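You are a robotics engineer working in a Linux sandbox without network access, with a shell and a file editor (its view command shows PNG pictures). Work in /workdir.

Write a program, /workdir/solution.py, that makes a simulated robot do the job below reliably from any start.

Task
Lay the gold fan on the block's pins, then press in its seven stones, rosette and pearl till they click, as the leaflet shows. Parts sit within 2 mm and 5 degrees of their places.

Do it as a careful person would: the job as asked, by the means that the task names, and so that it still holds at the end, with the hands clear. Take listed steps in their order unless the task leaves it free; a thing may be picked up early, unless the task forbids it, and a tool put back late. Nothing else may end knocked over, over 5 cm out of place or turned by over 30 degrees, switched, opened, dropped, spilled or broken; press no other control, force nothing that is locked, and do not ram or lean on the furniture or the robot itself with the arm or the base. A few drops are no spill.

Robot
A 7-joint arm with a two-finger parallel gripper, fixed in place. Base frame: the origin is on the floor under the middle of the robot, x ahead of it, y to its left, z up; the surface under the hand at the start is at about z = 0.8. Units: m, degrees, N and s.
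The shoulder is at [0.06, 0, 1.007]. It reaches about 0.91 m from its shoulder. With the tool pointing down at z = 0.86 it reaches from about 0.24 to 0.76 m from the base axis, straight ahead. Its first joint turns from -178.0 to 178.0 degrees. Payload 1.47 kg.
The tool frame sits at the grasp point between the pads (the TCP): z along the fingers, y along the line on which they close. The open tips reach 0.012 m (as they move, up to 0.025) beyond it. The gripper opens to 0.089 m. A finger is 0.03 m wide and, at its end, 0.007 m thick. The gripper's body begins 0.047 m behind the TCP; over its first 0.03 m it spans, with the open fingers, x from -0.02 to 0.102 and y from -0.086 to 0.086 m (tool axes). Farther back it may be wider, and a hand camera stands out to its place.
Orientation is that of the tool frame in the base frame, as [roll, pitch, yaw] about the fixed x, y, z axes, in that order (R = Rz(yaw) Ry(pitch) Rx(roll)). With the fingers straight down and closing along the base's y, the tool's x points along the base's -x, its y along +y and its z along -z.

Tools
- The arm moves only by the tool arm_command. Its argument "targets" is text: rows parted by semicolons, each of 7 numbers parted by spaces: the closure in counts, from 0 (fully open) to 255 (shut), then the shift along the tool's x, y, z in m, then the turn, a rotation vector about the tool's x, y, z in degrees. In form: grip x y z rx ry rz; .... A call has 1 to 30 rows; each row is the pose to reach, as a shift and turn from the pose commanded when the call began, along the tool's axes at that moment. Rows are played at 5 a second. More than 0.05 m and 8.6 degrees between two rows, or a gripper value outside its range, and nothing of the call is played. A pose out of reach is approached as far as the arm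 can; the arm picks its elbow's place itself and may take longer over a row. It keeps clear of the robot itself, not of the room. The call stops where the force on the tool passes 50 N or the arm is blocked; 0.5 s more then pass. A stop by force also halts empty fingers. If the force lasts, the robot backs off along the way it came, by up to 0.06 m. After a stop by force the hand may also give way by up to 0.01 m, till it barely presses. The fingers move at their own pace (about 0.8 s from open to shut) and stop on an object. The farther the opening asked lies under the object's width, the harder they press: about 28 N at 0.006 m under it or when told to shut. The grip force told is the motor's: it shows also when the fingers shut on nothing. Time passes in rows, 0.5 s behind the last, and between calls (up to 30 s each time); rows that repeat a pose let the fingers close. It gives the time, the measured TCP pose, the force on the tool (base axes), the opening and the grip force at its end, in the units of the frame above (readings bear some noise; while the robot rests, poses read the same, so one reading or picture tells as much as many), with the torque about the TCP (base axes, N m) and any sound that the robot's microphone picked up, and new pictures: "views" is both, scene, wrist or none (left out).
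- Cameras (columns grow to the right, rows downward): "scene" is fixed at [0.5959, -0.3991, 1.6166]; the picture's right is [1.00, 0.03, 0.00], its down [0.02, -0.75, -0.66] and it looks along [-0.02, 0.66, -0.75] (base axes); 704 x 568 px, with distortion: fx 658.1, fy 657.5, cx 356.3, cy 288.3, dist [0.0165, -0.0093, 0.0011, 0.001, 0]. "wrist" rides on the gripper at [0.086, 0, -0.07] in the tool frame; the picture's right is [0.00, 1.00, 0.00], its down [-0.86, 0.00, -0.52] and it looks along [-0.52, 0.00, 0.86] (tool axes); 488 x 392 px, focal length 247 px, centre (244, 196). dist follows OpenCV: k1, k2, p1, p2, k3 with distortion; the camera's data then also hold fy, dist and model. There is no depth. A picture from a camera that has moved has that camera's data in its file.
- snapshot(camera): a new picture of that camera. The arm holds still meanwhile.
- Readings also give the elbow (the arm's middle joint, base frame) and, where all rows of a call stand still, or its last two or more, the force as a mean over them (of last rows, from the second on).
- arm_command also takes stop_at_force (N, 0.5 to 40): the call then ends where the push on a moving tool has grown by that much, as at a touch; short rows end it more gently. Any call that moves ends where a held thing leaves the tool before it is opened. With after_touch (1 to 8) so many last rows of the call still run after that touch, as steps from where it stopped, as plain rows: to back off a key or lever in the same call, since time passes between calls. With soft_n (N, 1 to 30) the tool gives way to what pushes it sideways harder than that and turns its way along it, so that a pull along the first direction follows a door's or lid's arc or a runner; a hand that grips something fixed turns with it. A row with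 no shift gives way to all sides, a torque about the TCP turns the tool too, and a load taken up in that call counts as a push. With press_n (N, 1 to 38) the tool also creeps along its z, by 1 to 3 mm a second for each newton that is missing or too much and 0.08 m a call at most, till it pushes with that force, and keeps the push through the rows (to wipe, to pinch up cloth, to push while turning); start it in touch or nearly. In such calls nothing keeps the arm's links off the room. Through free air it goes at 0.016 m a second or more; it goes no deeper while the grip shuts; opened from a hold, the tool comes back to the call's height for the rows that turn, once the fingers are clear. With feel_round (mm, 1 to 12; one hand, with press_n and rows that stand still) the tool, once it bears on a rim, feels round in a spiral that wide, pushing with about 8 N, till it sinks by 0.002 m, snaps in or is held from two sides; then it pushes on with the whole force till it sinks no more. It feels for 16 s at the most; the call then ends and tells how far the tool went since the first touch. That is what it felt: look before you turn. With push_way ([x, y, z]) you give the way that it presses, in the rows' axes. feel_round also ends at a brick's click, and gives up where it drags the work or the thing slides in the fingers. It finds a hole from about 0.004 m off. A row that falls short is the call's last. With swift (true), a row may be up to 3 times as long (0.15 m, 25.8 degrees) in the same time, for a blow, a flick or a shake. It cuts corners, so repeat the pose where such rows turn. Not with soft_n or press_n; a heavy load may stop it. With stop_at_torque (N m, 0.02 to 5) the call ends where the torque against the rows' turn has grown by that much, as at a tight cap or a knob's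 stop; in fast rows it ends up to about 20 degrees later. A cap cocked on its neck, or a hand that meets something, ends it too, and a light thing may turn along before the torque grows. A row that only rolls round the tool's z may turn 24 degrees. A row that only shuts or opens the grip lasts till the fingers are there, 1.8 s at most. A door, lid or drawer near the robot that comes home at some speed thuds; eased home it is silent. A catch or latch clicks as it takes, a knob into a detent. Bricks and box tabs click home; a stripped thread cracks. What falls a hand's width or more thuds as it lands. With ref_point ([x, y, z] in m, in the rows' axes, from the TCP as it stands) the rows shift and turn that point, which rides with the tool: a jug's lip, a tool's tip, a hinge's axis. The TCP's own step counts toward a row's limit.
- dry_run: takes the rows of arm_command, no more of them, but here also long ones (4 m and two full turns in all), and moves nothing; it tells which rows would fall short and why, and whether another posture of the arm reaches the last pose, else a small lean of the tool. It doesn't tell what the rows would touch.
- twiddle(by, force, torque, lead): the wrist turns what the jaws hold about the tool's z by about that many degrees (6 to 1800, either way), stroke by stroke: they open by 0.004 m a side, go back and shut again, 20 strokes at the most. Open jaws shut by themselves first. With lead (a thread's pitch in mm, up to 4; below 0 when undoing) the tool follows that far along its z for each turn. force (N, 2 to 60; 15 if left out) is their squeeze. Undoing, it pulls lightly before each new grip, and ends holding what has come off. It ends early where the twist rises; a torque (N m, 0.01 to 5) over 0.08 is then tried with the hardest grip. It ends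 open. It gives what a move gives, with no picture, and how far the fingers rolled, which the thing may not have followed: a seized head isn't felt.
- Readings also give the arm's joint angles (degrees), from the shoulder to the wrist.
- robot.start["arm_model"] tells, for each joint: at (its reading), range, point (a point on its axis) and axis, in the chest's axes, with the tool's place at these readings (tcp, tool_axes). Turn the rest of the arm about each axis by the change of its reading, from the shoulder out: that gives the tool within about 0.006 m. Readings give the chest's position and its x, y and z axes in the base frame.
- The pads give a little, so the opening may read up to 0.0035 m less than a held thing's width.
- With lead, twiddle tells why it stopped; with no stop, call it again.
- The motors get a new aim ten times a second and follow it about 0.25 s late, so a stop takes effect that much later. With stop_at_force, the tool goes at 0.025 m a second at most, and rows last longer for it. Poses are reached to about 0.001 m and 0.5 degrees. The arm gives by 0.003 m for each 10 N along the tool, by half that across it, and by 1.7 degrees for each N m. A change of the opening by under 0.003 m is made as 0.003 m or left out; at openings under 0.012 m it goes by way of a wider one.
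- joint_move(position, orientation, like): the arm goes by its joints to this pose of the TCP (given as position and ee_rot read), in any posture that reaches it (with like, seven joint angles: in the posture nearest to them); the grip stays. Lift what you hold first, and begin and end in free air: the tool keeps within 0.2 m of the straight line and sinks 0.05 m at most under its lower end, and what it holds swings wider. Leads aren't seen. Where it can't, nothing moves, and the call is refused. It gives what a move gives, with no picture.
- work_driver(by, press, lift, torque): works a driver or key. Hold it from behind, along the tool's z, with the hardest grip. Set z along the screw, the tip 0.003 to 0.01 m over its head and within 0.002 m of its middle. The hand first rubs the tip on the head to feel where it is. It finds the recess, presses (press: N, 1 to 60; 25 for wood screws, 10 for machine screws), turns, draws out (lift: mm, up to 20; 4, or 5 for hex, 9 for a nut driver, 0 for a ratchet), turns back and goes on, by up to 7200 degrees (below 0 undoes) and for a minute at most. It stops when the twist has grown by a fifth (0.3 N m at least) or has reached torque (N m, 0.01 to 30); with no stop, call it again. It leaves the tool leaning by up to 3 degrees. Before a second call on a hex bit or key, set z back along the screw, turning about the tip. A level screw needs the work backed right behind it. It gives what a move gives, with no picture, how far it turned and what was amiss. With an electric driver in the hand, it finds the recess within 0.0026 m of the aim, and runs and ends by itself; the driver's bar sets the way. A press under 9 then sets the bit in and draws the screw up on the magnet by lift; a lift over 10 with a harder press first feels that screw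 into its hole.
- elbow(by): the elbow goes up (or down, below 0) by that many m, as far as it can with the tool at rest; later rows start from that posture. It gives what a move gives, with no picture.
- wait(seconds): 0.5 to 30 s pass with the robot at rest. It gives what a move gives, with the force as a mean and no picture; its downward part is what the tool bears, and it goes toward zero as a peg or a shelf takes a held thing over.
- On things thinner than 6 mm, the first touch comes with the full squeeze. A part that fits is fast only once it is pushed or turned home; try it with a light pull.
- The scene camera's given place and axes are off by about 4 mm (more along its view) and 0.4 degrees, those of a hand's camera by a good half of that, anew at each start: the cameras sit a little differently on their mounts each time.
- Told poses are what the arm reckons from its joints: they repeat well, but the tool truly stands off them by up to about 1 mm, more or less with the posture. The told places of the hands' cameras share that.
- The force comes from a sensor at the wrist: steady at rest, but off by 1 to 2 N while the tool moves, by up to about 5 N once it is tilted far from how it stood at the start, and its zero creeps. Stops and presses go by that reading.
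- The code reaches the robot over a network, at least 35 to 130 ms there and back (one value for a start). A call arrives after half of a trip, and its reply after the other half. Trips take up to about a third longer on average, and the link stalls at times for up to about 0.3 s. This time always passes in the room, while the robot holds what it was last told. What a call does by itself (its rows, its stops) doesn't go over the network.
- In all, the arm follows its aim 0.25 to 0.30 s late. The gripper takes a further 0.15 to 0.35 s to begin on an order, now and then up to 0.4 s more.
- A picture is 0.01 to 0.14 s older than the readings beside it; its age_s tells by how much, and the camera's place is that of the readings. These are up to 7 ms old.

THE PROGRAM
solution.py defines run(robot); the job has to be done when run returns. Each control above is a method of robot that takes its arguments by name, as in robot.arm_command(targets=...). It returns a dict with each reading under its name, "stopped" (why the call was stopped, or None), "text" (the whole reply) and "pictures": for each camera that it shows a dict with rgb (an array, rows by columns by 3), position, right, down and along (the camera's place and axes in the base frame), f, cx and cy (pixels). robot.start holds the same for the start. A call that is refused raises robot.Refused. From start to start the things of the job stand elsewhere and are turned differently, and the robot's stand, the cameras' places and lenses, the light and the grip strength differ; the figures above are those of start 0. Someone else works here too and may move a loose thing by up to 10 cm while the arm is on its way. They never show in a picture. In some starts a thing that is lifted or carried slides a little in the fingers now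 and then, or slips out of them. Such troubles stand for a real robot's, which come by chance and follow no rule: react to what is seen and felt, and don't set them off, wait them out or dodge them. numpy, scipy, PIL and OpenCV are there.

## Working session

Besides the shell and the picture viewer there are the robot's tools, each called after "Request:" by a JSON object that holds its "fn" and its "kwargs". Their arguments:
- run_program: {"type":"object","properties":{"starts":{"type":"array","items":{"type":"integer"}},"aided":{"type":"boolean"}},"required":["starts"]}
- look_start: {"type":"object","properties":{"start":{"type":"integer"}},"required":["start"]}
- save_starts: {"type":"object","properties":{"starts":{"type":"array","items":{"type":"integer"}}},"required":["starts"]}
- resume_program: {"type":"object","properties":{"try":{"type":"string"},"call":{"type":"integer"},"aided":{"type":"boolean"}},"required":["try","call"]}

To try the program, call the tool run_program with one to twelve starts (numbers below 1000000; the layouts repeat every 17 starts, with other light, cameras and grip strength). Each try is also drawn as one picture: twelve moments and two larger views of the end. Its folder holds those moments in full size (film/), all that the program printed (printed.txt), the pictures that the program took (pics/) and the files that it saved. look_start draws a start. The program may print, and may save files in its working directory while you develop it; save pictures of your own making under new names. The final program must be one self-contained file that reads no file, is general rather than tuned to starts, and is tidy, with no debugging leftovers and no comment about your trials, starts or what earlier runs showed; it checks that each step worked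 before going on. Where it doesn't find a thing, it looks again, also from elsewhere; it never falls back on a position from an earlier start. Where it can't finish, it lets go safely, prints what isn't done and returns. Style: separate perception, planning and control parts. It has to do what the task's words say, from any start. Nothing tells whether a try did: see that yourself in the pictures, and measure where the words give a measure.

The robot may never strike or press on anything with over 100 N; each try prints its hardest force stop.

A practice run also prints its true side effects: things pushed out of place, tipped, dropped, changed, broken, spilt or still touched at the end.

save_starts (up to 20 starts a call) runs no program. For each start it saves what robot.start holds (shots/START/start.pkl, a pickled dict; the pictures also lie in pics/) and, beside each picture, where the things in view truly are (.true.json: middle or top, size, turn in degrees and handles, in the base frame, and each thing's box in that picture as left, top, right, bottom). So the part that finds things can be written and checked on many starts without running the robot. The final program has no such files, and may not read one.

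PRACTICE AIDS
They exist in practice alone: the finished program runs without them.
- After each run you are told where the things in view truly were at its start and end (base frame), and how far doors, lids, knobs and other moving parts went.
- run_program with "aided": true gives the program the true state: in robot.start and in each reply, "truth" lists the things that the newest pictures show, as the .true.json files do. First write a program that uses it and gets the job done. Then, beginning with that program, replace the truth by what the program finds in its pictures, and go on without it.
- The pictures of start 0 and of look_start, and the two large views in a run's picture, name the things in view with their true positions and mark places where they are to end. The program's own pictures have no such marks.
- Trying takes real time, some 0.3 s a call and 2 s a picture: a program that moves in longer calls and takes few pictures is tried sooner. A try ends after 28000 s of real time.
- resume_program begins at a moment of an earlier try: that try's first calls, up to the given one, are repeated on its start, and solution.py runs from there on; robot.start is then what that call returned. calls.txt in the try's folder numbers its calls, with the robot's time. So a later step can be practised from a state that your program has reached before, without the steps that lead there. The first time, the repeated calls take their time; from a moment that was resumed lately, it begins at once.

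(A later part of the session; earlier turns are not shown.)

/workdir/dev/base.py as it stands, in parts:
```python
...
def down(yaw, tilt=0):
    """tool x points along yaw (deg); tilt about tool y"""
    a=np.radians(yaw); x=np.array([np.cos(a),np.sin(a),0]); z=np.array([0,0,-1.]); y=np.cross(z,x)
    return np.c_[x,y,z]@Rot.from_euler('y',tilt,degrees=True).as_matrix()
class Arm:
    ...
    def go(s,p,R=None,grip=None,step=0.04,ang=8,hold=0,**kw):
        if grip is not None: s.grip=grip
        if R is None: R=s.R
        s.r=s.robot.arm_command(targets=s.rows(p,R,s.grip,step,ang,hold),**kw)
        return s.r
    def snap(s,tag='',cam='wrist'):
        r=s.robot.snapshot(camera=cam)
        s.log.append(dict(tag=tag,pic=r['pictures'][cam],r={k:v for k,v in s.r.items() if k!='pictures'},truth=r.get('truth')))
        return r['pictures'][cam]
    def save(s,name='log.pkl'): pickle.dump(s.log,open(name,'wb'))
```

Request:
{"fn": "run_program", "kwargs": {"starts": [0], "aided": true}}

```text
start 0: the program ran to its end; ended at 48 s after 45 calls; force stops 0; side effects: none; picture: runs/002_start0/film.png
truly, at the start (base frame, m): fan setting middle [0.453, 0.337, 0.807], turned 142.0 degrees; green stone middle [0.533, 0.274, 0.807], turned 145.0 degrees; blue stone middle [0.71, 0.008, 0.809], turned 30.0 degrees; purple stone middle [0.526, 0.164, 0.808], turned 24.0 degrees; red stone middle [0.547, 0.24, 0.808], turned 131.0 degrees; purple stone middle [0.668, 0.07, 0.811], turned 106.0 degrees; blue stone middle [0.702, 0.145, 0.81], turned 46.0 degrees; green stone middle [0.734, -0.03, 0.807], turned -108.0 degrees; rosette middle [0.727, 0.081, 0.809], turned 105.0 degrees; pearl middle [0.663, 0.16, 0.81], turned -28.0 degrees
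truly, at the end (base frame, m): fan setting middle [0.453, 0.337, 0.807], turned 142.0 degrees; green stone middle [0.533, 0.274, 0.807], turned 145.0 degrees; blue stone middle [0.71, 0.008, 0.809], turned 30.0 degrees; purple stone middle [0.526, 0.164, 0.808], turned 24.0 degrees; red stone middle [0.547, 0.24, 0.808], turned 131.0 degrees; purple stone middle [0.668, 0.07, 0.811], turned 106.0 degrees; blue stone middle [0.702, 0.145, 0.81], turned 46.0 degrees; green stone middle [0.734, -0.03, 0.807], turned -108.0 degrees; rosette middle [0.727, 0.081, 0.809], turned 105.0 degrees; pearl middle [0.663, 0.16, 0.81], turned -28.0 degrees; leaflet middle [0.83, 0.229, 0.933], turned -45.0 degrees
truly, parts that move: left low cupboard door turns from 0 (shut) to 108 (open) degrees: 0 at the start, 0 to 0 on the way, 0 at the end; right low cupboard door turns from 0 (shut) to 108 (open) degrees: 0 at the start, 0 to 0 on the way, 0 at the end
: 0.0
joint angles: [138.5, -81.9, -87.4, 94.9, -81.4, 91.8, -171.5]
elbow: [0.3121, -0.1529, 1.0509]
joints allow a turn about the tool's z of: [360.0, 0.0]
chest position: [-0.0002, 0.0001, 1.007]
chest axes: [[1.0, 0.0, 0.0], [0.0, 1.0, 0.0], [0.0, 0.0, 1.0]]
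stopped in row 10: the force on the tool changed by as much as was asked; the commanded pose now lies on the row's line, as far along as the tool got
{'stopped': None, 'text': 'would fall short: row 1 (row 1: joint 1 at its end (1 is at the shoulder); short by 0.055 m and 12.0 degrees; no clear posture reaches the last pose from here; it does with the tool turned by [21.0, -21.0, 0.0] degrees about the base axes)', 'would fall short': 'row 1 (row 1: joint 1 at its end (1 is at the shoulder); short by 0.055 m and 12.0 degrees; no clear posture reaches the last pose from here; it does with the tool turned by [21.0, -21.0, 0.0] degrees about the base axes)', 'truth': [{'name': 'fan setting', 'centre': [0.453, 0.337, 0.807], 'size': [0.13, 0.078, 0.014], 'yaw': 142.0, 'tilt': 0, 'foot_top_z': [0.8, 0.814]}, {'name': 'green stone', 'centre': [0.533, 0.274, 0.807], 'size': [0.013, 0.013, 0.014], 'yaw': 145.0, 'tilt': 0, 'foot_top_z': [0.8, 0.814]}, {'name': 'blue stone', 'centre': [0.71, 0.008, 0.809], 'size': [0.015, 0.015, 0.015], 'yaw': 30.0, 'tilt': 16, 'foot_top_z': [0.799, 0.819]}, {'name': 'purple stone', 'centre': [0.526, 0.164, 0.808], 'size': [0.017, 0.017, 0.015], 'yaw': 24.0, 'tilt': 0, 'foot_top_z': [0.8, 0.815]}, {'name': 'red stone', 'centre': [0.547, 0.24, 0.808], 'size': [0.019, 0.019, 0.016], 'yaw': 131.0, 'tilt': 0, 'foot_top_z': [0.8, 0.816]}, {'name': 'purple stone', 'centre': [0.668, 0.07, 0.811], 'size': [0.017, 0.017, 0.015], 'yaw': 106.0, 'tilt': 0, 'foot_top_z': [0.803, 0.818]}, {'name': 'blue stone', 'centre': [0.702, 0.145, 0.81], 'size': [0.015, 0.015, 0.015], 'yaw': 46.0, 'tilt': 0, 'foot_top_z': [0.803, 0.818]}, {'name': 'green stone', 'centre': [0.734, -0.03, 0.807], 'size': [0.013, 0.013, 0.014], 'yaw': -108.0, 'tilt': 0, 'foot_top_z': [0.8, 0.814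]}, {'name': 'rosette', 'centre': [0.727, 0.081, 0.809], 'size': [0.032, 0.032, 0.012], 'yaw': 105.0, 'tilt': 0, 'foot_top_z': [0.803, 0.815]}, {'name': 'pearl', 'centre': [0.663, 0.16, 0.81], 'size': [0.014, 0.014, 0.013], 'yaw': -28.0, 'tilt': 0, 'foot_top_z': [0.803, 0.816]}, {'name': 'leaflet', 'centre': [0.83, 0.229, 0.933], 'size': [0.42, 0.193, 0.265], 'yaw': -45.0, 'tilt': 0, 'foot_top_z': [0.8, 1.065]}], 'pictures': {}}
```

```bash
cd /workdir; ls -R runs/002_start0 | head -70; cut -c1-200 runs/002_start0/printed.txt | grep -v -e chest -e elbow -e ft_torq | tail -n +2 | head -190; head -5 runs/002_start0/calls.txt | cut -c1-300
```

```text
runs/002_start0:
calls.txt
film
film.png
log.pkl
pics
printed.txt
solution.py

runs/002_start0/film:
00_0s.png
01_6s.png
02_13s.png
03_13s.png
04_19s.png
05_25s.png
06_30s.png
07_36s.png
08_41s.png
09_41s.png
10_47s.png
11_48s.png

runs/002_start0/pics:
000_scene.json
000_scene.png
000_wrist.json
000_wrist.png
002_wrist.json
002_wrist.png
004_wrist.json
004_wrist.png
007_wrist.json
007_wrist.png
009_wrist.json
009_wrist.png
011_wrist.json
011_wrist.png
013_wrist.json
013_wrist.png
017_wrist.json
017_wrist.png
019_wrist.json
019_wrist.png
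024_wrist.json
024_wrist.png
026_wrist.json
026_wrist.png
028_wrist.json
028_wrist.png
031_wrist.json
031_wrist.png
033_wrist.json
033_wrist.png
035_wrist.json
035_wrist.png
038_wrist.json
038_wrist.png
040_wrist.json
040_wrist.png
/workdir/runs/002_start0
fan [0.4219 0.3059 0.9468]
time: 3.6
position: [0.4216, 0.3066, 0.9467]
ee_rot: [-179.8, -0.1, -135.1]
wrist_force: [0.2, 0.4, 0.3]
grip_width: 0.089
gripper_force: 0.1
joint angles: [142.8, -48.1, -82.6, 114.2, -48.8, 79.4, -149.0]
joints allow a turn about the tool's z of: [350.0, -30.0]
fan [0.4587 0.3427 0.8612]
time: 4.8
position: [0.4584, 0.3427, 0.8612]
ee_rot: [179.7, -0.1, -135.1]
wrist_force: [0.2, 0.1, 0.3]
grip_width: 0.089
gripper_force: 0.0
joint angles: [156.9, -53.7, -99.2, 108.5, -56.5, 71.8, -148.1]
joints allow a turn about the tool's z of: [340.0, -30.0]
fan [0.4731 0.3571 0.838 ]
time: 5.9
position: [0.4741, 0.3563, 0.8381]
ee_rot: [-179.9, -14.9, -135.1]
wrist_force: [0.0, -0.2, -0.1]
grip_width: 0.089
gripper_force: 0.0
joint angles: [175.2, -59.9, -109.2, 85.9, -51.0, 89.1, -154.1]
joints allow a turn about the tool's z of: [330.0, -20.0]
fan [0.479  0.363  0.8588]
time: 6.8
position: [0.4755, 0.3576, 0.8431]
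ee_rot: [179.7, -17.4, -134.9]
wrist_force: [0.0, 0.2, 0.2]
grip_width: 0.089
gripper_force: 0.0
joint angles: [175.0, -78.9, -88.8, 79.5, -70.1, 108.0, -148.4]
out of reach, approached as far as the arm can: row 1 (row 1: joint 1 at its end (1 is at the shoulder); short by 0.004 m and 2.0 degrees)
joints allow a turn about the tool's z of: [320.0, -20.0]
blk [0.4889 0.3589 0.9637]
time: 8.2
position: [0.4893, 0.359, 0.963]
ee_rot: [-179.6, -0.5, -135.2]
wrist_force: [0.4, 0.1, 0.0]
grip_width: 0.089
gripper_force: 0.1
joint angles: [165.2, -71.5, -76.9, 89.2, -71.3, 103.3, -146.1]
joints allow a turn about the tool's z of: [340.0, -30.0]
blk [0.522  0.392  0.8868]
time: 9.5
position: [0.5217, 0.3928, 0.886]
ee_rot: [-179.9, 0.1, -135.0]
wrist_force: [0.3, -0.1, -0.2]
grip_width: 0.089
gripper_force: 0.0
joint angles: [171.1, -76.5, -85.3, 83.8, -77.1, 95.9, -148.8]
joints allow a turn about the tool's z of: [330.0, -20.0]
ros [0.6857 0.066  0.9528]
time: 13.3
position: [0.6866, 0.066, 0.9529]
ee_rot: [179.9, -0.1, -159.9]
wrist_force: [0.5, 1.8, 0.2]
grip_width: 0.089
gripper_force: 0.1
joint angles: [145.1, -71.7, -83.2, 68.5, -74.9, 102.7, -163.7]
joints allow a turn about the tool's z of: [350.0, -10.0]
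ros [0.7345 0.0837 0.8672]
time: 14.6
position: [0.735, 0.0838, 0.867]
ee_rot: [179.8, -0.1, -160.0]
wrist_force: [0.2, 0.0, -0.1]
grip_width: 0.089
gripper_force: 0.1
joint angles: [155.4, -79.3, -88.9, 56.1, -81.5, 96.9, -167.9]
joints allow a turn about the tool's z of: [340.0, 0.0]
0 0.089 0.0
60 0.0678 0.0
120 0.0467 0.1
160 0.0326 0.0
190 0.0227 0.1
210 0.016 0.1
230 0.008 0.1
255 0.0 22.8
255
time: 36.0
position: [0.62, 0.1395, 0.8276]
ee_rot: [-179.7, -0.2, -135.2]
wrist_force: [0.2, -0.3, 0.4]
grip_width: 0.0
gripper_force: 22.6
joint angles: [138.7, -82.5, -86.6, 94.9, -82.5, 93.0, -170.7]
joints allow a turn about the tool's z of: [350.0, 0.0]
stopped in row 9: the force on the tool changed by as much as was asked; the commanded pose now lies on the row's line, as far along as the tool got
210
time: 39.6
position: [0.6194, 0.14, 0.8287]
ee_rot: [179.8, 0.2, -134.7]
wrist_force: [0.0, 0.3, 0.3]
grip_width: 0.016
gripper_force: 0.1
joint angles: [138.4, -82.4, -86.6, 95.1, -81.9, 92.5, -171.4]
joints allow a turn about the tool's z of: [360.0, 0.0]
stopped in row 8: the force on the tool changed by as much as was asked; the commanded pose now lies on the row's line, as far along as the tool got
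180
time: 43.3
position: [0.6202, 0.1396, 0.8284]
ee_rot: [-179.9, -0.2, -135.2]
wrist_force: [-0.1, -0.4, 0.5]
grip_width: 0.0259
gripper_force: 0.7
joint angles: [138.7, -81.9, -87.0, 94.8, -81.7, 92.4, -170.9]
joints allow a turn about the tool's z of: [360.0, 0.0]
stopped in row 9: the force on the tool changed by as much as was asked; the commanded pose now lies on the row's line, as far along as the tool got
120
time: 47.2
position: [0.62, 0.1404, 0.8269]
ee_rot: [179.7, 0.1, -134.7]
wrist_force: [-0.3, 0.2, 0.3]
grip_width: 0.0467
gripper_force: 0.0
joint angles: [138.5, -81.9, -87.4, 94.9, -81.4, 91.8, -171.5]
joints allow a turn about the tool's z of: [360.0, 0.0]
stopped in row 10: the force on the tool changed by as much as was asked; the commanded pose now lies on the row's line, as far along as the tool got
{'stopped': None, 'text': 'would fall short: row 1 (row 1: joint 1 at its end (1 is at the shoulder); short by 0.055 m and 12.0 degrees; no clear posture reaches the last pose from here; it does with 
1 3.6 s arm_command
2 3.6 s snapshot
3 4.8 s arm_command
4 4.9 s snapshot
5 5.9 s arm_command
```

View /workdir/runs/002_start0/film.png

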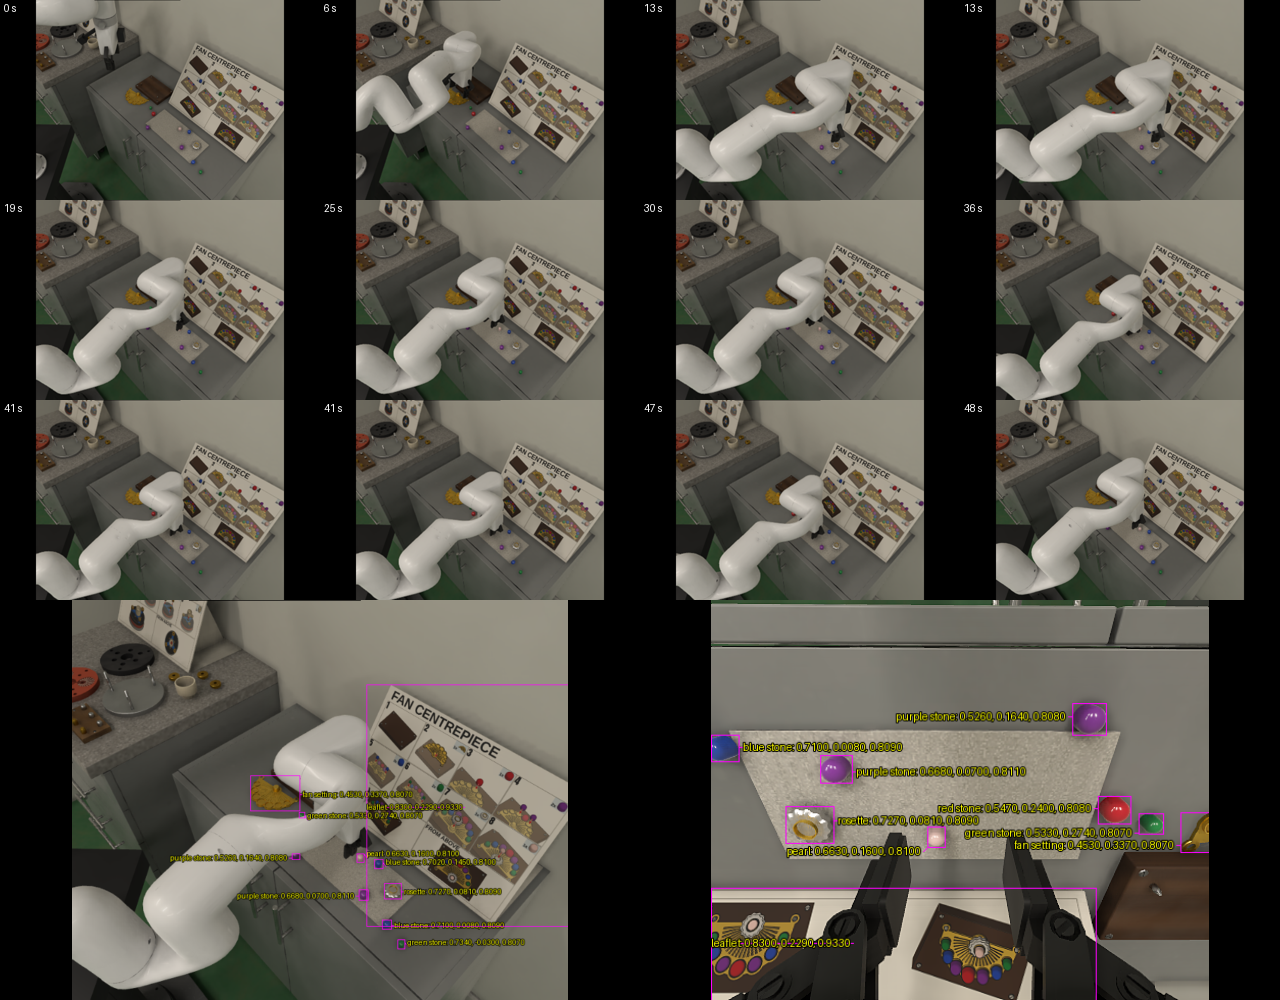

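```bash
cd /workdir; cat > dev/mont.py <<'EOF'
import sys,cv2,numpy as np
def mont(ims,cols,scale=1,out='/workdir/z.png',labels=None):
    ims=[cv2.resize(i,None,fx=scale,fy=scale,interpolation=cv2.INTER_CUBIC) if scale!=1 else i.copy() for i in ims]
    h=max(i.shape[0] for i in ims); w=max(i.shape[1] for i in ims)
    rows=-(-len(ims)//cols); M=np.zeros((rows*h,cols*w,3),np.uint8)
    for k,i in enumerate(ims):
        i=np.ascontiguousarray(i)
        if labels: cv2.putText(i,str(labels[k]),(3,14),0,0.5,(0,255,255),1)
        M[k//cols*h:k//cols*h+i.shape[0],k%cols*w:k%cols*w+i.shape[1]]=i
    cv2.imwrite(out,M)
if __name__=='__main__':
    mont([cv2.imread(f) for f in sys.argv[4:]],int(sys.argv[2]),float(sys.argv[3]),sys.argv[1],[f.split('/')[-1] for f in sys.argv[4:]])
EOF
d=runs/002_start0/pics; python3 dev/mont.py z.png 2 2 $d/004_wrist.png $d/007_wrist.png $d/013_wrist.png $d/019_wrist.png;  python3 dev/mont.py z2.png 4 1 $d/002_wrist.png $d/011_wrist.png $d/024_wrist.png $d/028_wrist.png $d/031_wrist.png $d/033_wrist.png $d/035_wrist.png $d/040_wrist.png
```

```text
(no output)
```

View /workdir/z.png

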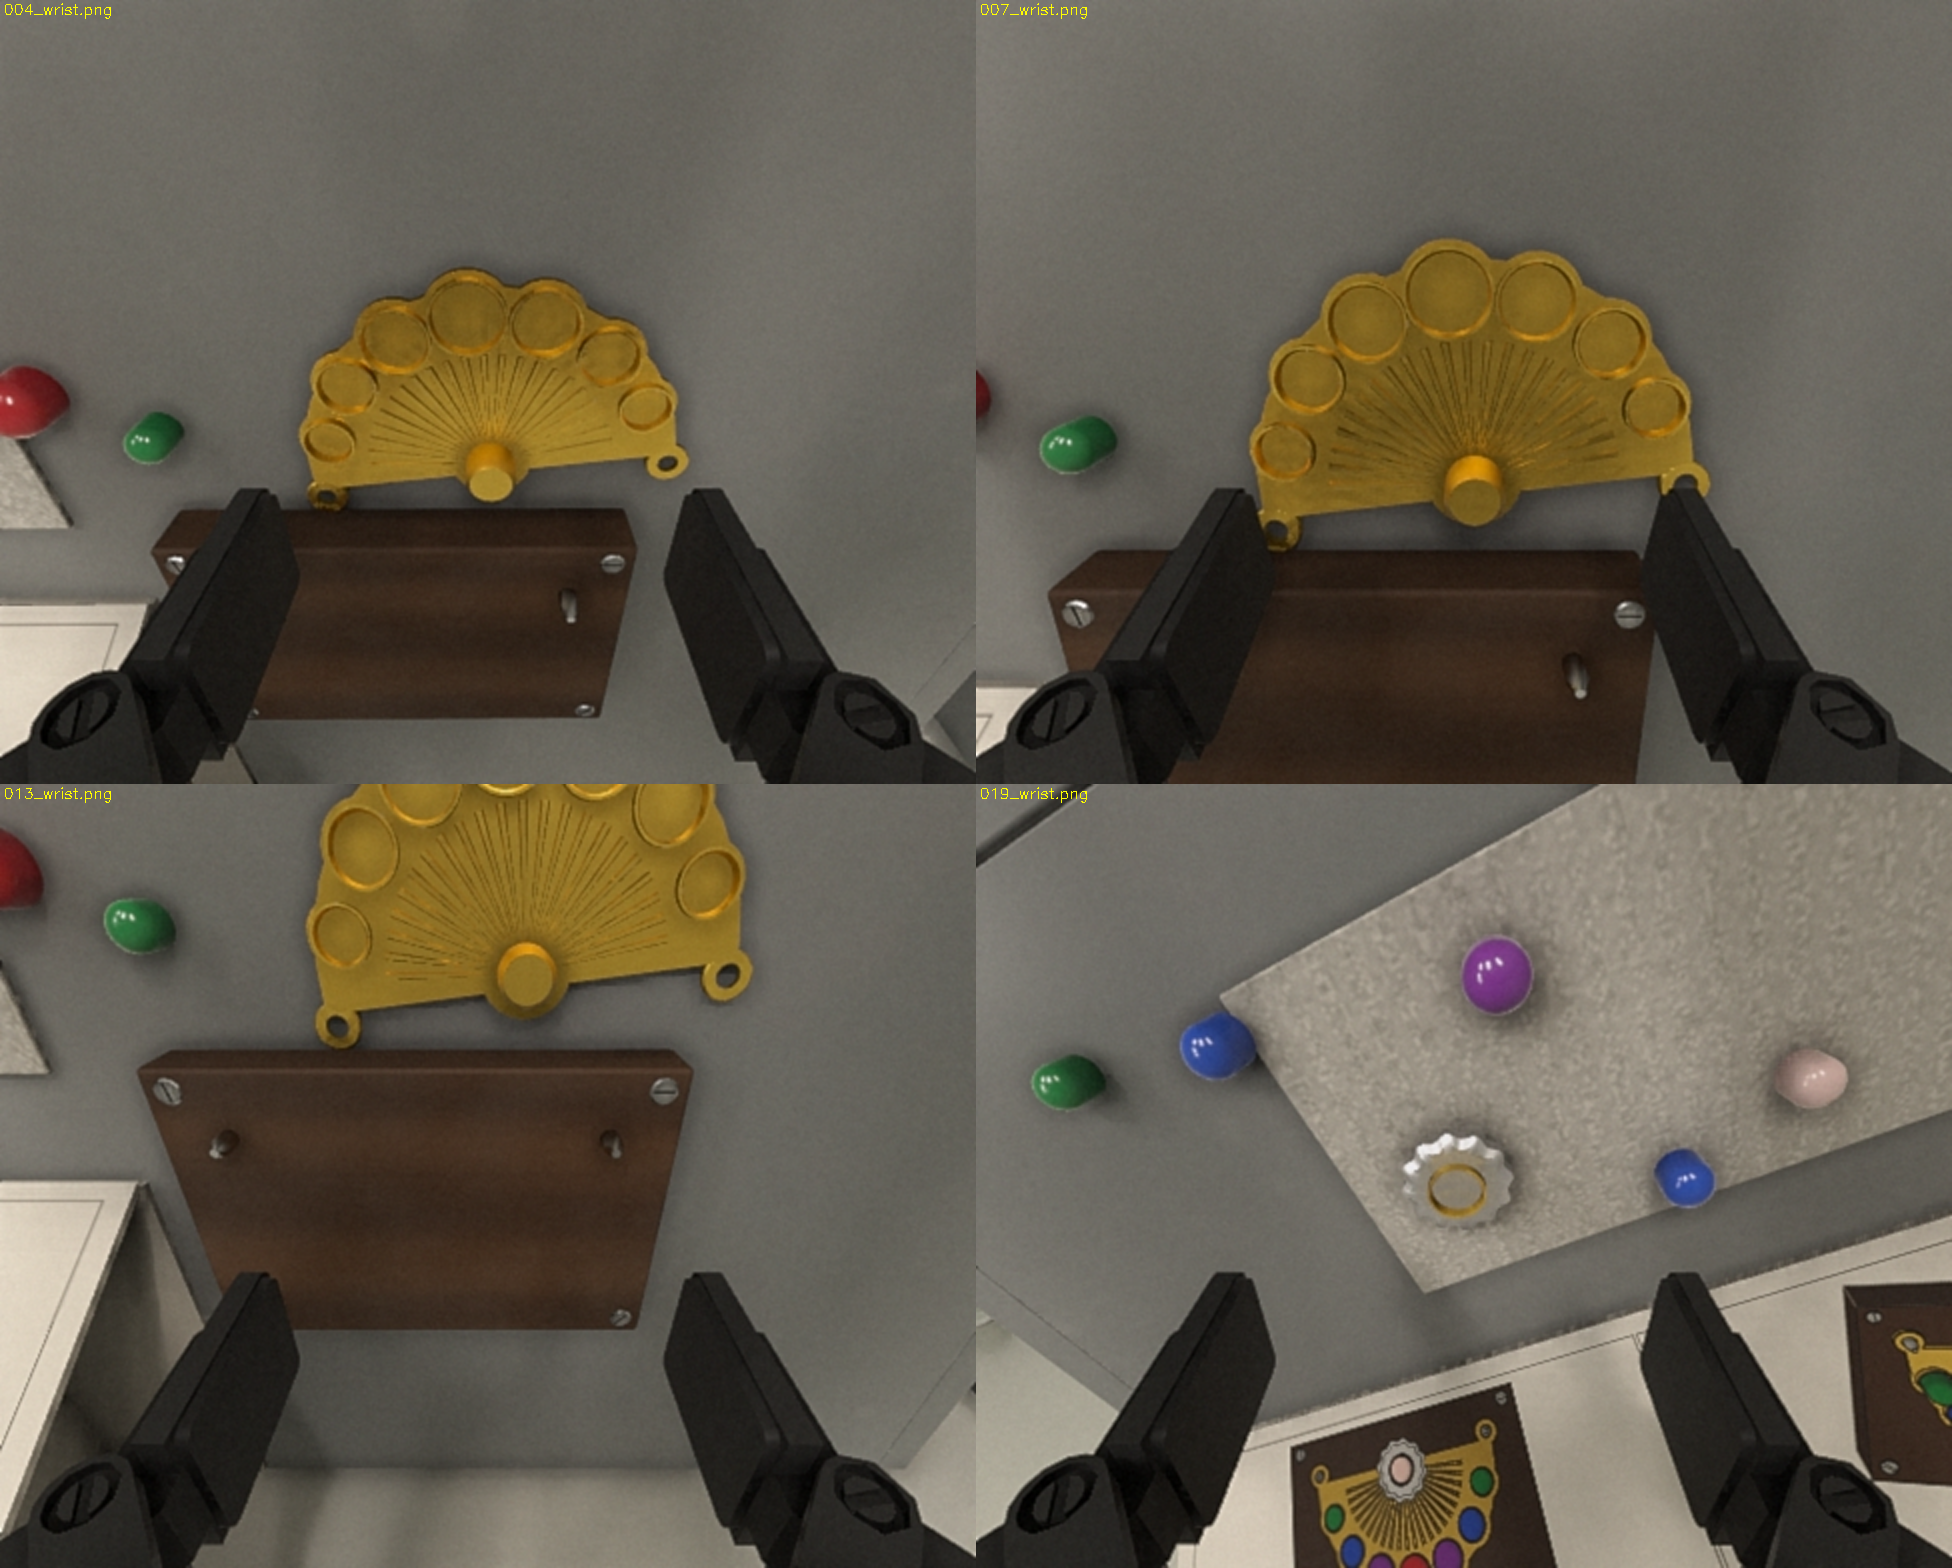

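View /workdir/z2.png

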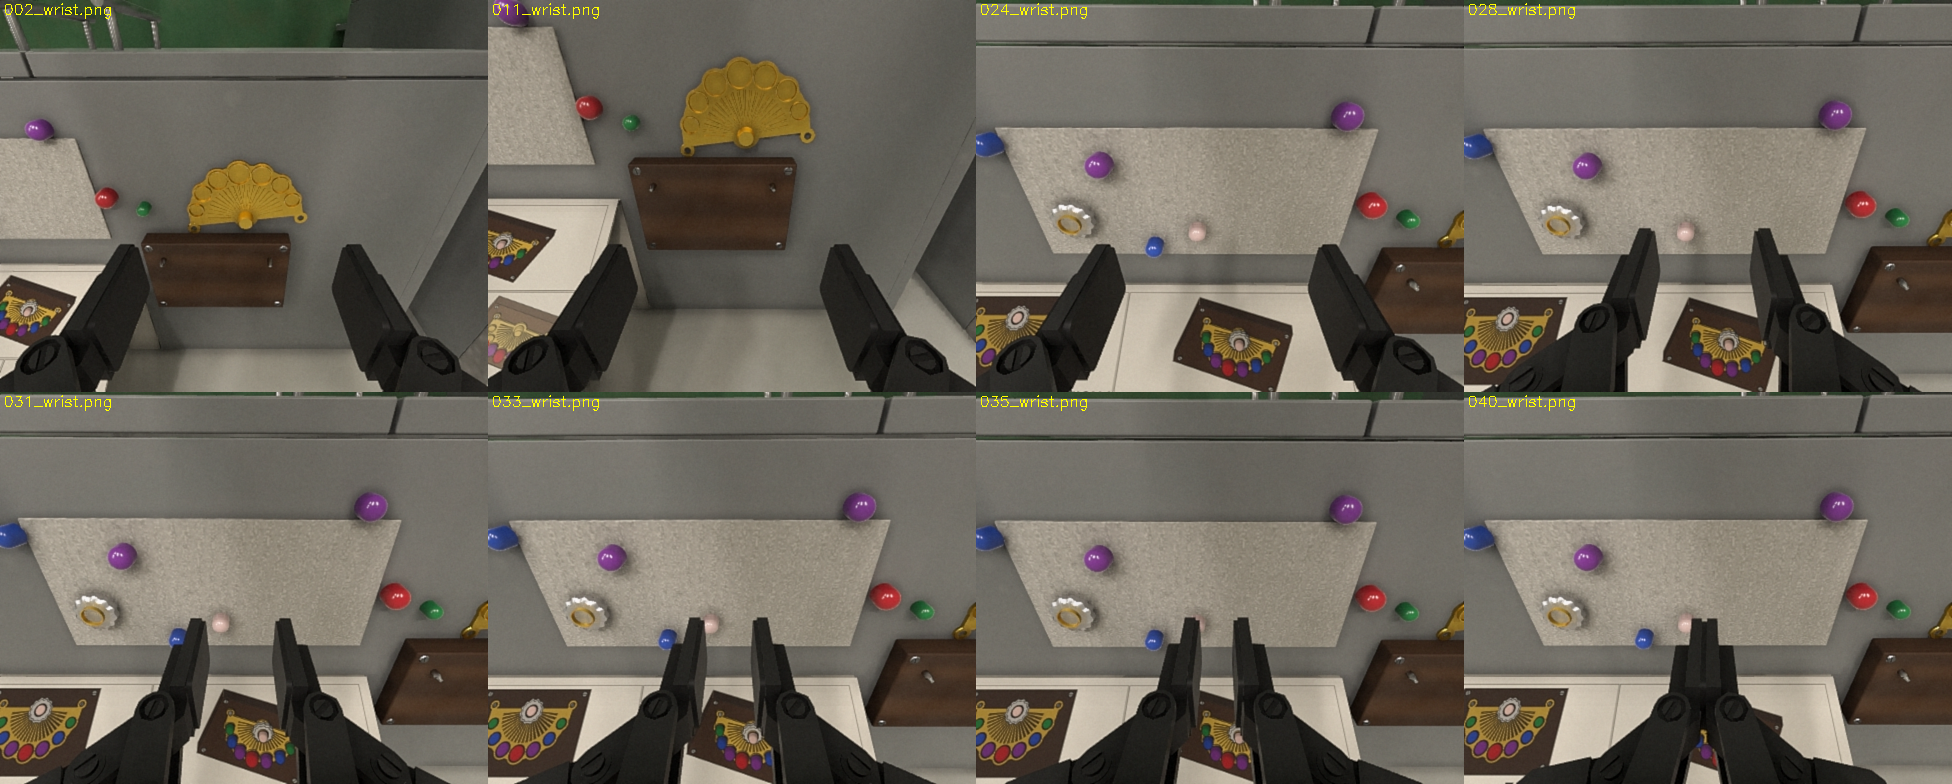

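```bash
cd /workdir; cat >> dev/base.py <<'EOF'

from scipy.optimize import least_squares
class Kin:
    def __init__(s,start):
        m=start['arm_model']; s.at=np.array(m['at']); s.pt=np.array(m['point'])+np.array(start['chest position']); s.ax=np.array(m['axis']); s.ax/=np.linalg.norm(s.ax,axis=1)[:,None]
        s.tcp=np.array(m['tcp'])+np.array(start['chest position']); s.R0=np.array(m['tool_axes']).T; s.rng=np.array(m['range'])
    def fk(s,q):
        R=np.eye(3); t=np.zeros(3)
        Rs=Rot.from_rotvec(s.ax*np.radians(np.array(q)-s.at)[:,None]).as_matrix()
        for i in range(7):
            t=t+R@(s.pt[i]-Rs[i]@s.pt[i]); R=R@Rs[i]
        return R@s.tcp+t,R@s.R0
    def ik(s,p,R):
        az=np.degrees(np.arctan2(p[1]-s.pt[0][1],p[0]-s.pt[0][0])); psi=np.degrees(np.arctan2(R[1,0],R[0,0]))
        q0=np.array([az,20,0,80,0,70,(az-psi+180)%360-180]); q0=np.clip(q0,s.rng[:,0]+1,s.rng[:,1]-1)
        def res(q):
            a,B=s.fk(q); return np.r_[(a-p)*1000,Rot.from_matrix(B.T@R).as_rotvec(degrees=True)*3,q[2]*0.02]
        o=least_squares(res,q0,bounds=(s.rng[:,0],s.rng[:,1])); return o.x,np.linalg.norm(o.fun[:6])
def jmove(a,k,p,R):
    q,e=k.ik(np.array(p),R)
    a.r=a.robot.joint_move(position=[float(x) for x in p],orientation=[float(x) for x in Rot.from_matrix(R).as_euler('xyz',degrees=True)],like=[float(x) for x in q])
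    return a.r
EOF
cat > dev/t.py <<'EOF'
from base import *
d=pickle.load(open('../shots/0/start.pkl','rb')); k=Kin(d)
print(k.fk([138.5, -81.9, -87.4, 94.9, -81.4, 91.8, -171.5]))
for p,y in [([0.45,0.33,0.85],135),([0.52,0.39,0.85],135),([0.75,0,0.825],135),([0.77,0,0.825],135),([0.78,0,0.825],135),([0.81,0.1,0.825],135),([0.3,0.23,0.83],0)]:
    t=time.time();print(p,*[np.round(x,1) for x in k.ik(np.array(p),down(y))],time.time()-t)
EOF
cd dev; python3 t.py; cd ..
cat dev/base.py > solution.py; cat >> solution.py <<'EOF'
def run(robot):
    a=Arm(robot); k=Kin(robot.start)
    def pose(t,yaw,tilt,dist,ax=31.2):
        R=down(yaw,tilt)
        al=R@np.array([-np.sin(np.radians(ax)),0,np.cos(np.radians(ax))]); c=np.array(t)-al*dist
        return c-R@np.array([0.086,0,-0.07]),R
    def show(tag):
        r=a.r; print(tag,r['time'],r['position'],r['ee_rot'],r['joint angles'],r['stopped'])
    def look(t,yaw,tilt,dist,tag,ax=31.2):
        p,R=pose(t,yaw,tilt,dist,ax)
        lo=min((p+R@np.array(c))[2] for c in [(0.015,0,0.013),(-0.015,0,0.013),(0.102,0,-0.047)])
        if lo<0.842: p[2]+=0.842-lo
        a.go(p,R); show(tag+str(np.round(p,4))); a.snap(tag)
    r=jmove(a,k,[0.45,0.33,0.95],down(135)); print(r['text'])
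    fan=[0.453,0.337,0.803]
    for yaw in (135,90,45,0,-45,-90):
        look(fan,yaw,0,0.14,'fan',20)
    look(fan,-45,20,0.14,'fan')
    look(fan,-45,-20,0.12,'fan')
    blk=[0.52,0.39,0.82]
    look(blk,-90,0,0.16,'blk',20)
    look(blk,-90,-15,0.10,'blk',30)
    a.go(a.p+[0,0,0.05])
    a.go([0.5,0.35,0.93],down(0))
    a.go([0.5,0.35,0.93],down(90))
    look(blk,135,0,0.16,'blk',20)
    look(blk,135,-15,0.10,'blk',30)
    look([0.547,0.24,0.808],135,-15,0.10,'red',30)
    look([0.668,0.07,0.81],135,-15,0.10,'pur',30)
    look([0.727,0.081,0.809],150,-15,0.10,'ros',30)
    look([0.727,0.081,0.809],150,10,0.12,'ros',30)
    p=np.array([0.55,0.2,0.87]); a.go(p,down(135)); show('fine')
    for i in range(4):
        robot.wait(seconds=0.5); a.r=robot.wait(seconds=0.5); show('wait')
        a.go(p,down(135)); show('again')
    for d in [0.0002]*6+[-0.0002]*6+[0.001]*3+[0]*3:
        a.r=robot.arm_command(targets='0 %f 0 0 0 0 0'%d); show('step %g'%d)
    for d in [0.0003]*5:
        a.r=robot.arm_command(targets=';'.join(['0 %f 0 0 0 0 0'%d]*4)); show('step4 %g'%d)
    a.save()
EOF
```

```text
(array([0.61987955, 0.14000405, 0.82641411]), array([[-7.04253174e-01, -7.09941607e-01, -3.38325280e-03],
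       [-7.09950690e-01,  7.04240232e-01,  4.25193421e-03],
       [-6.35765624e-04,  5.39732740e-03, -9.99986597e-01]]))
[0.45, 0.33, 0.85] [ 40.2  16.1  -0.  116.9  -0.   47.  -94.8] 0.0 0.01900172233581543
[0.52, 0.39, 0.85] [ 40.3  32.3  -0.   92.2  -0.   55.5 -94.7] 0.0 0.02611064910888672
[0.75, 0, 0.825] [  -0.    54.4    0.    58.7   -0.    66.9 -135. ] 0.0 0.023968219757080078
[0.77, 0, 0.825] [  -0.    62.3   -0.    44.4   -0.    73.2 -135. ] 0.0 0.019641637802124023
[0.78, 0, 0.825] [  -0.    70.    -0.    30.5   -0.    79.5 -135. ] 0.0 0.01827263832092285
[0.81, 0.1, 0.825] [   7.6   74.9   -0.    22.9    0.    76.7 -127.4] 19.9 0.05953073501586914
[0.3, 0.23, 0.83] [ 43.7 -12.3   0.  155.4   0.   36.8  43.7] 0.0 0.020241737365722656
```

Request:
{"fn": "run_program", "kwargs": {"starts": [0]}}

```text
start 0: the program ran to its end; ended at 73 s after 72 calls; force stops 0; side effects: none; picture: runs/003_start0/film.png
truly, at the start (base frame, m): fan setting middle [0.453, 0.337, 0.807], turned 142.0 degrees; green stone middle [0.533, 0.274, 0.807], turned 145.0 degrees; blue stone middle [0.71, 0.008, 0.809], turned 30.0 degrees; purple stone middle [0.526, 0.164, 0.808], turned 24.0 degrees; red stone middle [0.547, 0.24, 0.808], turned 131.0 degrees; purple stone middle [0.668, 0.07, 0.811], turned 106.0 degrees; blue stone middle [0.702, 0.145, 0.81], turned 46.0 degrees; green stone middle [0.734, -0.03, 0.807], turned -108.0 degrees; rosette middle [0.727, 0.081, 0.809], turned 105.0 degrees; pearl middle [0.663, 0.16, 0.81], turned -28.0 degrees
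truly, at the end (base frame, m): fan setting middle [0.453, 0.337, 0.807], turned 142.0 degrees; green stone middle [0.533, 0.274, 0.807], turned 145.0 degrees; blue stone middle [0.71, 0.008, 0.809], turned 30.0 degrees; purple stone middle [0.526, 0.164, 0.808], turned 24.0 degrees; red stone middle [0.547, 0.24, 0.808], turned 131.0 degrees; purple stone middle [0.668, 0.07, 0.811], turned 106.0 degrees; blue stone middle [0.702, 0.145, 0.81], turned 46.0 degrees; green stone middle [0.734, -0.03, 0.807], turned -108.0 degrees; rosette middle [0.727, 0.081, 0.809], turned 105.0 degrees; pearl middle [0.663, 0.16, 0.81], turned -28.0 degrees; leaflet middle [0.83, 0.229, 0.933], turned -45.0 degrees
truly, parts that move: left low cupboard door turns from 0 (shut) to 108 (open) degrees: 0 at the start, 0 to 0 on the way, 0 at the end; right low cupboard door turns from 0 (shut) to 108 (open) degrees: 0 at the start, 0 to 0 on the way, 0 at the end
tep 0.0002 53.5 [0.5498, 0.2007, 0.8705] [-179.9, -0.1, 135.0] [14.9, 17.6, 7.9, 111.1, -3.0, 51.6, -110.7] None
step 0.0002 54.3 [0.5498, 0.2007, 0.8705] [-179.9, -0.1, 135.0] [14.9, 17.6, 7.9, 111.1, -3.0, 51.6, -110.7] None
step 0.0002 55.1 [0.5498, 0.2007, 0.8705] [-179.9, -0.1, 135.0] [14.9, 17.6, 7.9, 111.1, -3.0, 51.6, -110.7] None
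step 0.0002 55.9 [0.5488, 0.2006, 0.8707] [-179.9, -0.1, 135.0] [15.0, 17.5, 7.9, 111.4, -2.9, 51.5, -110.7] None
step 0.0002 56.7 [0.5488, 0.2006, 0.8706] [-179.9, -0.1, 135.0] [15.0, 17.5, 7.9, 111.3, -2.9, 51.5, -110.7] None
step -0.0002 57.5 [0.5488, 0.2006, 0.8706] [-179.9, -0.1, 135.0] [15.0, 17.5, 7.9, 111.3, -2.9, 51.5, -110.7] None
step -0.0002 58.3 [0.5488, 0.2006, 0.8706] [-179.9, -0.1, 135.0] [15.0, 17.5, 7.9, 111.3, -2.9, 51.5, -110.7] None
step -0.0002 59.1 [0.5488, 0.2006, 0.8706] [-179.9, -0.1, 135.0] [15.0, 17.5, 7.9, 111.3, -2.9, 51.5, -110.7] None
step -0.0002 59.9 [0.5497, 0.2009, 0.8703] [-179.9, -0.1, 135.0] [14.9, 17.7, 7.9, 111.1, -3.0, 51.6, -110.7] None
step -0.0002 60.7 [0.5497, 0.2009, 0.8704] [-179.9, -0.1, 135.0] [14.9, 17.6, 7.9, 111.1, -3.0, 51.6, -110.7] None
step -0.0002 61.5 [0.5499, 0.1997, 0.8705] [-179.9, -0.1, 135.0] [14.9, 17.6, 7.9, 111.2, -2.9, 51.6, -110.8] None
step 0.001 62.3 [0.5488, 0.2009, 0.8706] [-179.9, -0.1, 135.0] [14.9, 17.5, 8.0, 111.4, -3.0, 51.5, -110.7] None
step 0.001 63.1 [0.5488, 0.2019, 0.8706] [-179.9, -0.1, 135.0] [15.0, 17.5, 8.0, 111.3, -3.0, 51.6, -110.5] None
step 0.001 63.9 [0.5477, 0.2018, 0.8708] [-179.9, -0.1, 135.0] [15.0, 17.4, 8.0, 111.5, -3.0, 51.5, -110.5] None
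step 0 64.7 [0.5477, 0.2017, 0.8707] [-179.9, -0.1, 135.0] [15.0, 17.4, 8.0, 111.5, -3.0, 51.5, -110.5] None
step 0 65.5 [0.5477, 0.2017, 0.8707] [-179.9, -0.1, 135.0] [15.0, 17.4, 8.0, 111.5, -3.0, 51.5, -110.5] None
step 0 66.2 [0.5476, 0.2017, 0.8707] [-179.9, -0.1, 135.0] [15.0, 17.4, 8.0, 111.5, -3.0, 51.5, -110.5] None
step4 0.0003 67.6 [0.5477, 0.2029, 0.8705] [-179.9, -0.1, 135.0] [15.1, 17.4, 8.0, 111.4, -3.0, 51.5, -110.4] None
step4 0.0003 69.0 [0.5477, 0.2029, 0.8706] [-179.9, -0.1, 135.0] [15.1, 17.4, 8.0, 111.4, -3.0, 51.5, -110.4] None
step4 0.0003 70.4 [0.5466, 0.2027, 0.8706] [-179.9, -0.1, 135.0] [15.1, 17.3, 8.1, 111.6, -3.0, 51.5, -110.4] None
step4 0.0003 71.8 [0.5466, 0.2027, 0.8706] [-179.9, -0.1, 135.0] [15.1, 17.3, 8.1, 111.6, -3.0, 51.5, -110.4] None
step4 0.0003 73.2 [0.5466, 0.2027, 0.8706] [-179.9, -0.1, 135.0] [15.1, 17.3, 8.1, 111.6, -3.0, 51.5, -110.4] None
```

```bash
cd /workdir; head -48 runs/003_start0/printed.txt | cut -c1-200; python3 - <<'EOF'
import pickle,sys,cv2
sys.path.insert(0,'dev'); from mont import mont
L=pickle.load(open('runs/003_start0/log.pkl','rb'))
mont([l['pic']['rgb'][:,:,::-1] for l in L],4,1,'z.png',[f"{i} {l['tag']}" for i,l in enumerate(L)])
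print({k:v for k,v in L[0]['pic'].items() if k!='rgb'})
EOF
```

```text
time: 1.7
position: [0.45, 0.33, 0.9499]
ee_rot: [-179.6, 0.0, 135.1]
wrist_force: [0.2, 0.0, -0.1]
ft_torque: [0.0, 0.03, 0.0]
grip_width: 0.089
gripper_force: 0.1
joint angles: [39.1, 9.0, 1.2, 108.8, -0.3, 62.6, -94.6]
elbow: [0.135, 0.062, 1.2881]
chest position: [-0.0002, 0.0001, 1.007]
chest axes: [[1.0, 0.0, 0.0], [0.0, 1.0, 0.0], [0.0, 0.0, 1.0]]
fan[0.48   0.31   0.8646] 2.9 [0.4807, 0.3103, 0.8653] [179.7, -0.2, 134.9] [36.0, 16.5, 0.4, 113.6, 0.1, 49.6, -98.7] None
fan[0.453  0.2989 0.8646] 4.8 [0.4521, 0.299, 0.8636] [179.6, 0.0, 89.8] [40.8, 11.6, -3.5, 120.7, 0.6, 47.4, -52.8] None
fan[0.426  0.31   0.8646] 6.6 [0.4261, 0.3099, 0.8649] [179.9, 0.2, 45.1] [45.6, 9.6, -5.5, 123.2, 1.1, 47.4, -5.7] None
fan[0.4149 0.337  0.8646] 8.5 [0.415, 0.3376, 0.8653] [-179.9, 0.0, 0.0] [50.5, 11.2, -7.2, 121.0, 2.0, 47.8, 42.0] None
fan[0.426  0.364  0.8646] 10.4 [0.4263, 0.3631, 0.8642] [180.0, 0.1, -45.2] [58.1, 16.1, -14.2, 114.9, 5.3, 49.6, 86.1] None
fan[0.453  0.3751 0.8646] 12.4 [0.4534, 0.3753, 0.8643] [179.9, 0.1, -89.7] [61.3, 21.5, -19.5, 108.0, 9.1, 52.0, 127.1] None
fan[0.432  0.358  0.8593] 14.7 [0.4313, 0.3586, 0.8594] [179.8, -20.1, -45.0] [68.1, 18.8, -18.2, 113.7, -18.1, 52.0, 107.4] None
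fan[0.4451 0.3449 0.8593] 16.7 [0.4458, 0.345, 0.8591] [-179.9, 19.9, -44.6] [43.2, 19.4, -9.5, 111.3, 27.4, 56.7, 62.2] None
blk[0.52   0.4213 0.9004] 18.8 [0.5202, 0.4202, 0.901] [-179.9, -0.1, -90.5] [58.9, 35.1, -22.5, 81.7, 13.7, 65.9, 125.1] None
blk[0.52   0.4205 0.8584] 20.0 [0.5202, 0.4209, 0.8573] [-180.0, 14.9, -89.8] [53.0, 30.8, -16.1, 97.5, 27.6, 46.3, 111.3] None
blk[0.5421 0.3679 0.9004] 29.1 [0.5421, 0.3673, 0.9009] [-179.8, 0.0, 134.6] [30.4, 30.0, 8.8, 87.4, -4.9, 63.1, -94.3] None
blk[0.5415 0.3685 0.8584] 30.2 [0.5421, 0.3683, 0.8581] [179.6, 15.0, 134.8] [39.4, 31.9, 3.4, 92.5, -20.3, 56.3, -81.2] None
red[0.5685 0.2185 0.8584] 32.4 [0.5683, 0.2204, 0.8587] [-180.0, 14.9, 135.2] [27.0, 20.3, 0.9, 110.9, -20.3, 46.1, -93.5] None
pur[0.6895 0.0485 0.8584] 34.3 [0.6896, 0.0487, 0.8588] [180.0, 14.7, 135.2] [10.8, 31.3, -3.8, 95.4, -13.6, 45.1, -118.7] None
ros[0.7534 0.0658 0.8584] 36.3 [0.7539, 0.0649, 0.8587] [-179.8, 15.4, 149.7] [7.3, 42.4, 0.7, 77.7, -13.4, 48.5, -134.0] None
ros[0.7543 0.0653 0.8574] 37.8 [0.7534, 0.0642, 0.8575] [-179.9, -5.6, 150.1] [2.9, 71.5, 6.9, 21.6, -3.4, 91.7, -144.6] None
fine 40.3 [0.549, 0.2003, 0.8709] [-179.8, -0.2, 135.1] [14.9, 17.5, 7.9, 111.2, -2.9, 51.7, -110.8] None
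wait 42.4 [0.5493, 0.1998, 0.8703] [-179.9, -0.1, 135.0] [14.9, 17.5, 7.8, 111.3, -2.9, 51.5, -110.8] None
again 43.2 [0.5501, 0.201, 0.8702] [-179.8, -0.1, 135.0] [15.0, 17.8, 7.9, 111.0, -3.0, 51.6, -110.7] None
wait 45.3 [0.5501, 0.2009, 0.8704] [-179.9, -0.1, 135.0] [15.0, 17.7, 7.9, 111.0, -3.0, 51.6, -110.7] None
again 46.1 [0.5504, 0.1997, 0.8705] [179.7, 0.2, 135.0] [15.0, 17.3, 7.8, 111.7, -3.1, 50.9, -110.6] None
wait 48.2 [0.5503, 0.1998, 0.8702] [179.8, 0.2, 135.0] [15.0, 17.4, 7.8, 111.7, -3.1, 50.9, -110.6] None
again 49.0 [0.55, 0.1998, 0.869] [-179.8, -0.2, 135.0] [14.9, 17.8, 7.9, 111.2, -3.0, 51.4, -110.8] None
wait 51.1 [0.5501, 0.1996, 0.8694] [-179.9, -0.1, 135.0] [14.9, 17.7, 7.9, 111.3, -3.0, 51.5, -110.8] None
again 51.9 [0.5498, 0.1998, 0.8707] [-179.9, -0.1, 135.0] [14.9, 17.6, 7.9, 111.2, -2.9, 51.6, -110.8] None
step 0.0002 52.7 [0.5498, 0.1998, 0.8706] [-179.9, -0.1, 135.0] [14.9, 17.6, 7.9, 111.2, -2.9, 51.6, -110.8] None
step 0.0002 53.5 [0.5498, 0.2007, 0.8705] [-179.9, -0.1, 135.0] [14.9, 17.6, 7.9, 111.1, -3.0, 51.6, -110.7] None
step 0.0002 54.3 [0.5498, 0.2007, 0.8705] [-179.9, -0.1, 135.0] [14.9, 17.6, 7.9, 111.1, -3.0, 51.6, -110.7] None
step 0.0002 55.1 [0.5498, 0.2007, 0.8705] [-179.9, -0.1, 135.0] [14.9, 17.6, 7.9, 111.1, -3.0, 51.6, -110.7] None
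step 0.0002 55.9 [0.5488, 0.2006, 0.8707] [-179.9, -0.1, 135.0] [15.0, 17.5, 7.9, 111.4, -2.9, 51.5, -110.7] None
step 0.0002 56.7 [0.5488, 0.2006, 0.8706] [-179.9, -0.1, 135.0] [15.0, 17.5, 7.9, 111.3, -2.9, 51.5, -110.7] None
step -0.0002 57.5 [0.5488, 0.2006, 0.8706] [-179.9, -0.1, 135.0] [15.0, 17.5, 7.9, 111.3, -2.9, 51.5, -110.7] None
step -0.0002 58.3 [0.5488, 0.2006, 0.8706] [-179.9, -0.1, 135.0] [15.0, 17.5, 7.9, 111.3, -2.9, 51.5, -110.7] None
step -0.0002 59.1 [0.5488, 0.2006, 0.8706] [-179.9, -0.1, 135.0] [15.0, 17.5, 7.9, 111.3, -2.9, 51.5, -110.7] None
step -0.0002 59.9 [0.5497, 0.2009, 0.8703] [-179.9, -0.1, 135.0] [14.9, 17.7, 7.9, 111.1, -3.0, 51.6, -110.7] None
step -0.0002 60.7 [0.5497, 0.2009, 0.8704] [-179.9, -0.1, 135.0] [14.9, 17.6, 7.9, 111.1, -3.0, 51.6, -110.7] None
step -0.0002 61.5 [0.5499, 0.1997, 0.8705] [-179.9, -0.1, 135.0] [14.9, 17.6, 7.9, 111.2, -2.9, 51.6, -110.8] None
{'position': array([0.42  , 0.3702, 0.9364]), 'right': array([0.7072, 0.707 , 0.0059]), 'down': array([ 0.6036, -0.6081,  0.5158]), 'along': array([ 0.3682, -0.3612, -0.8567]), 'f': 247.3, 'cx': 244.0, 'cy': 196.0, 'age_s': 0.023}
```

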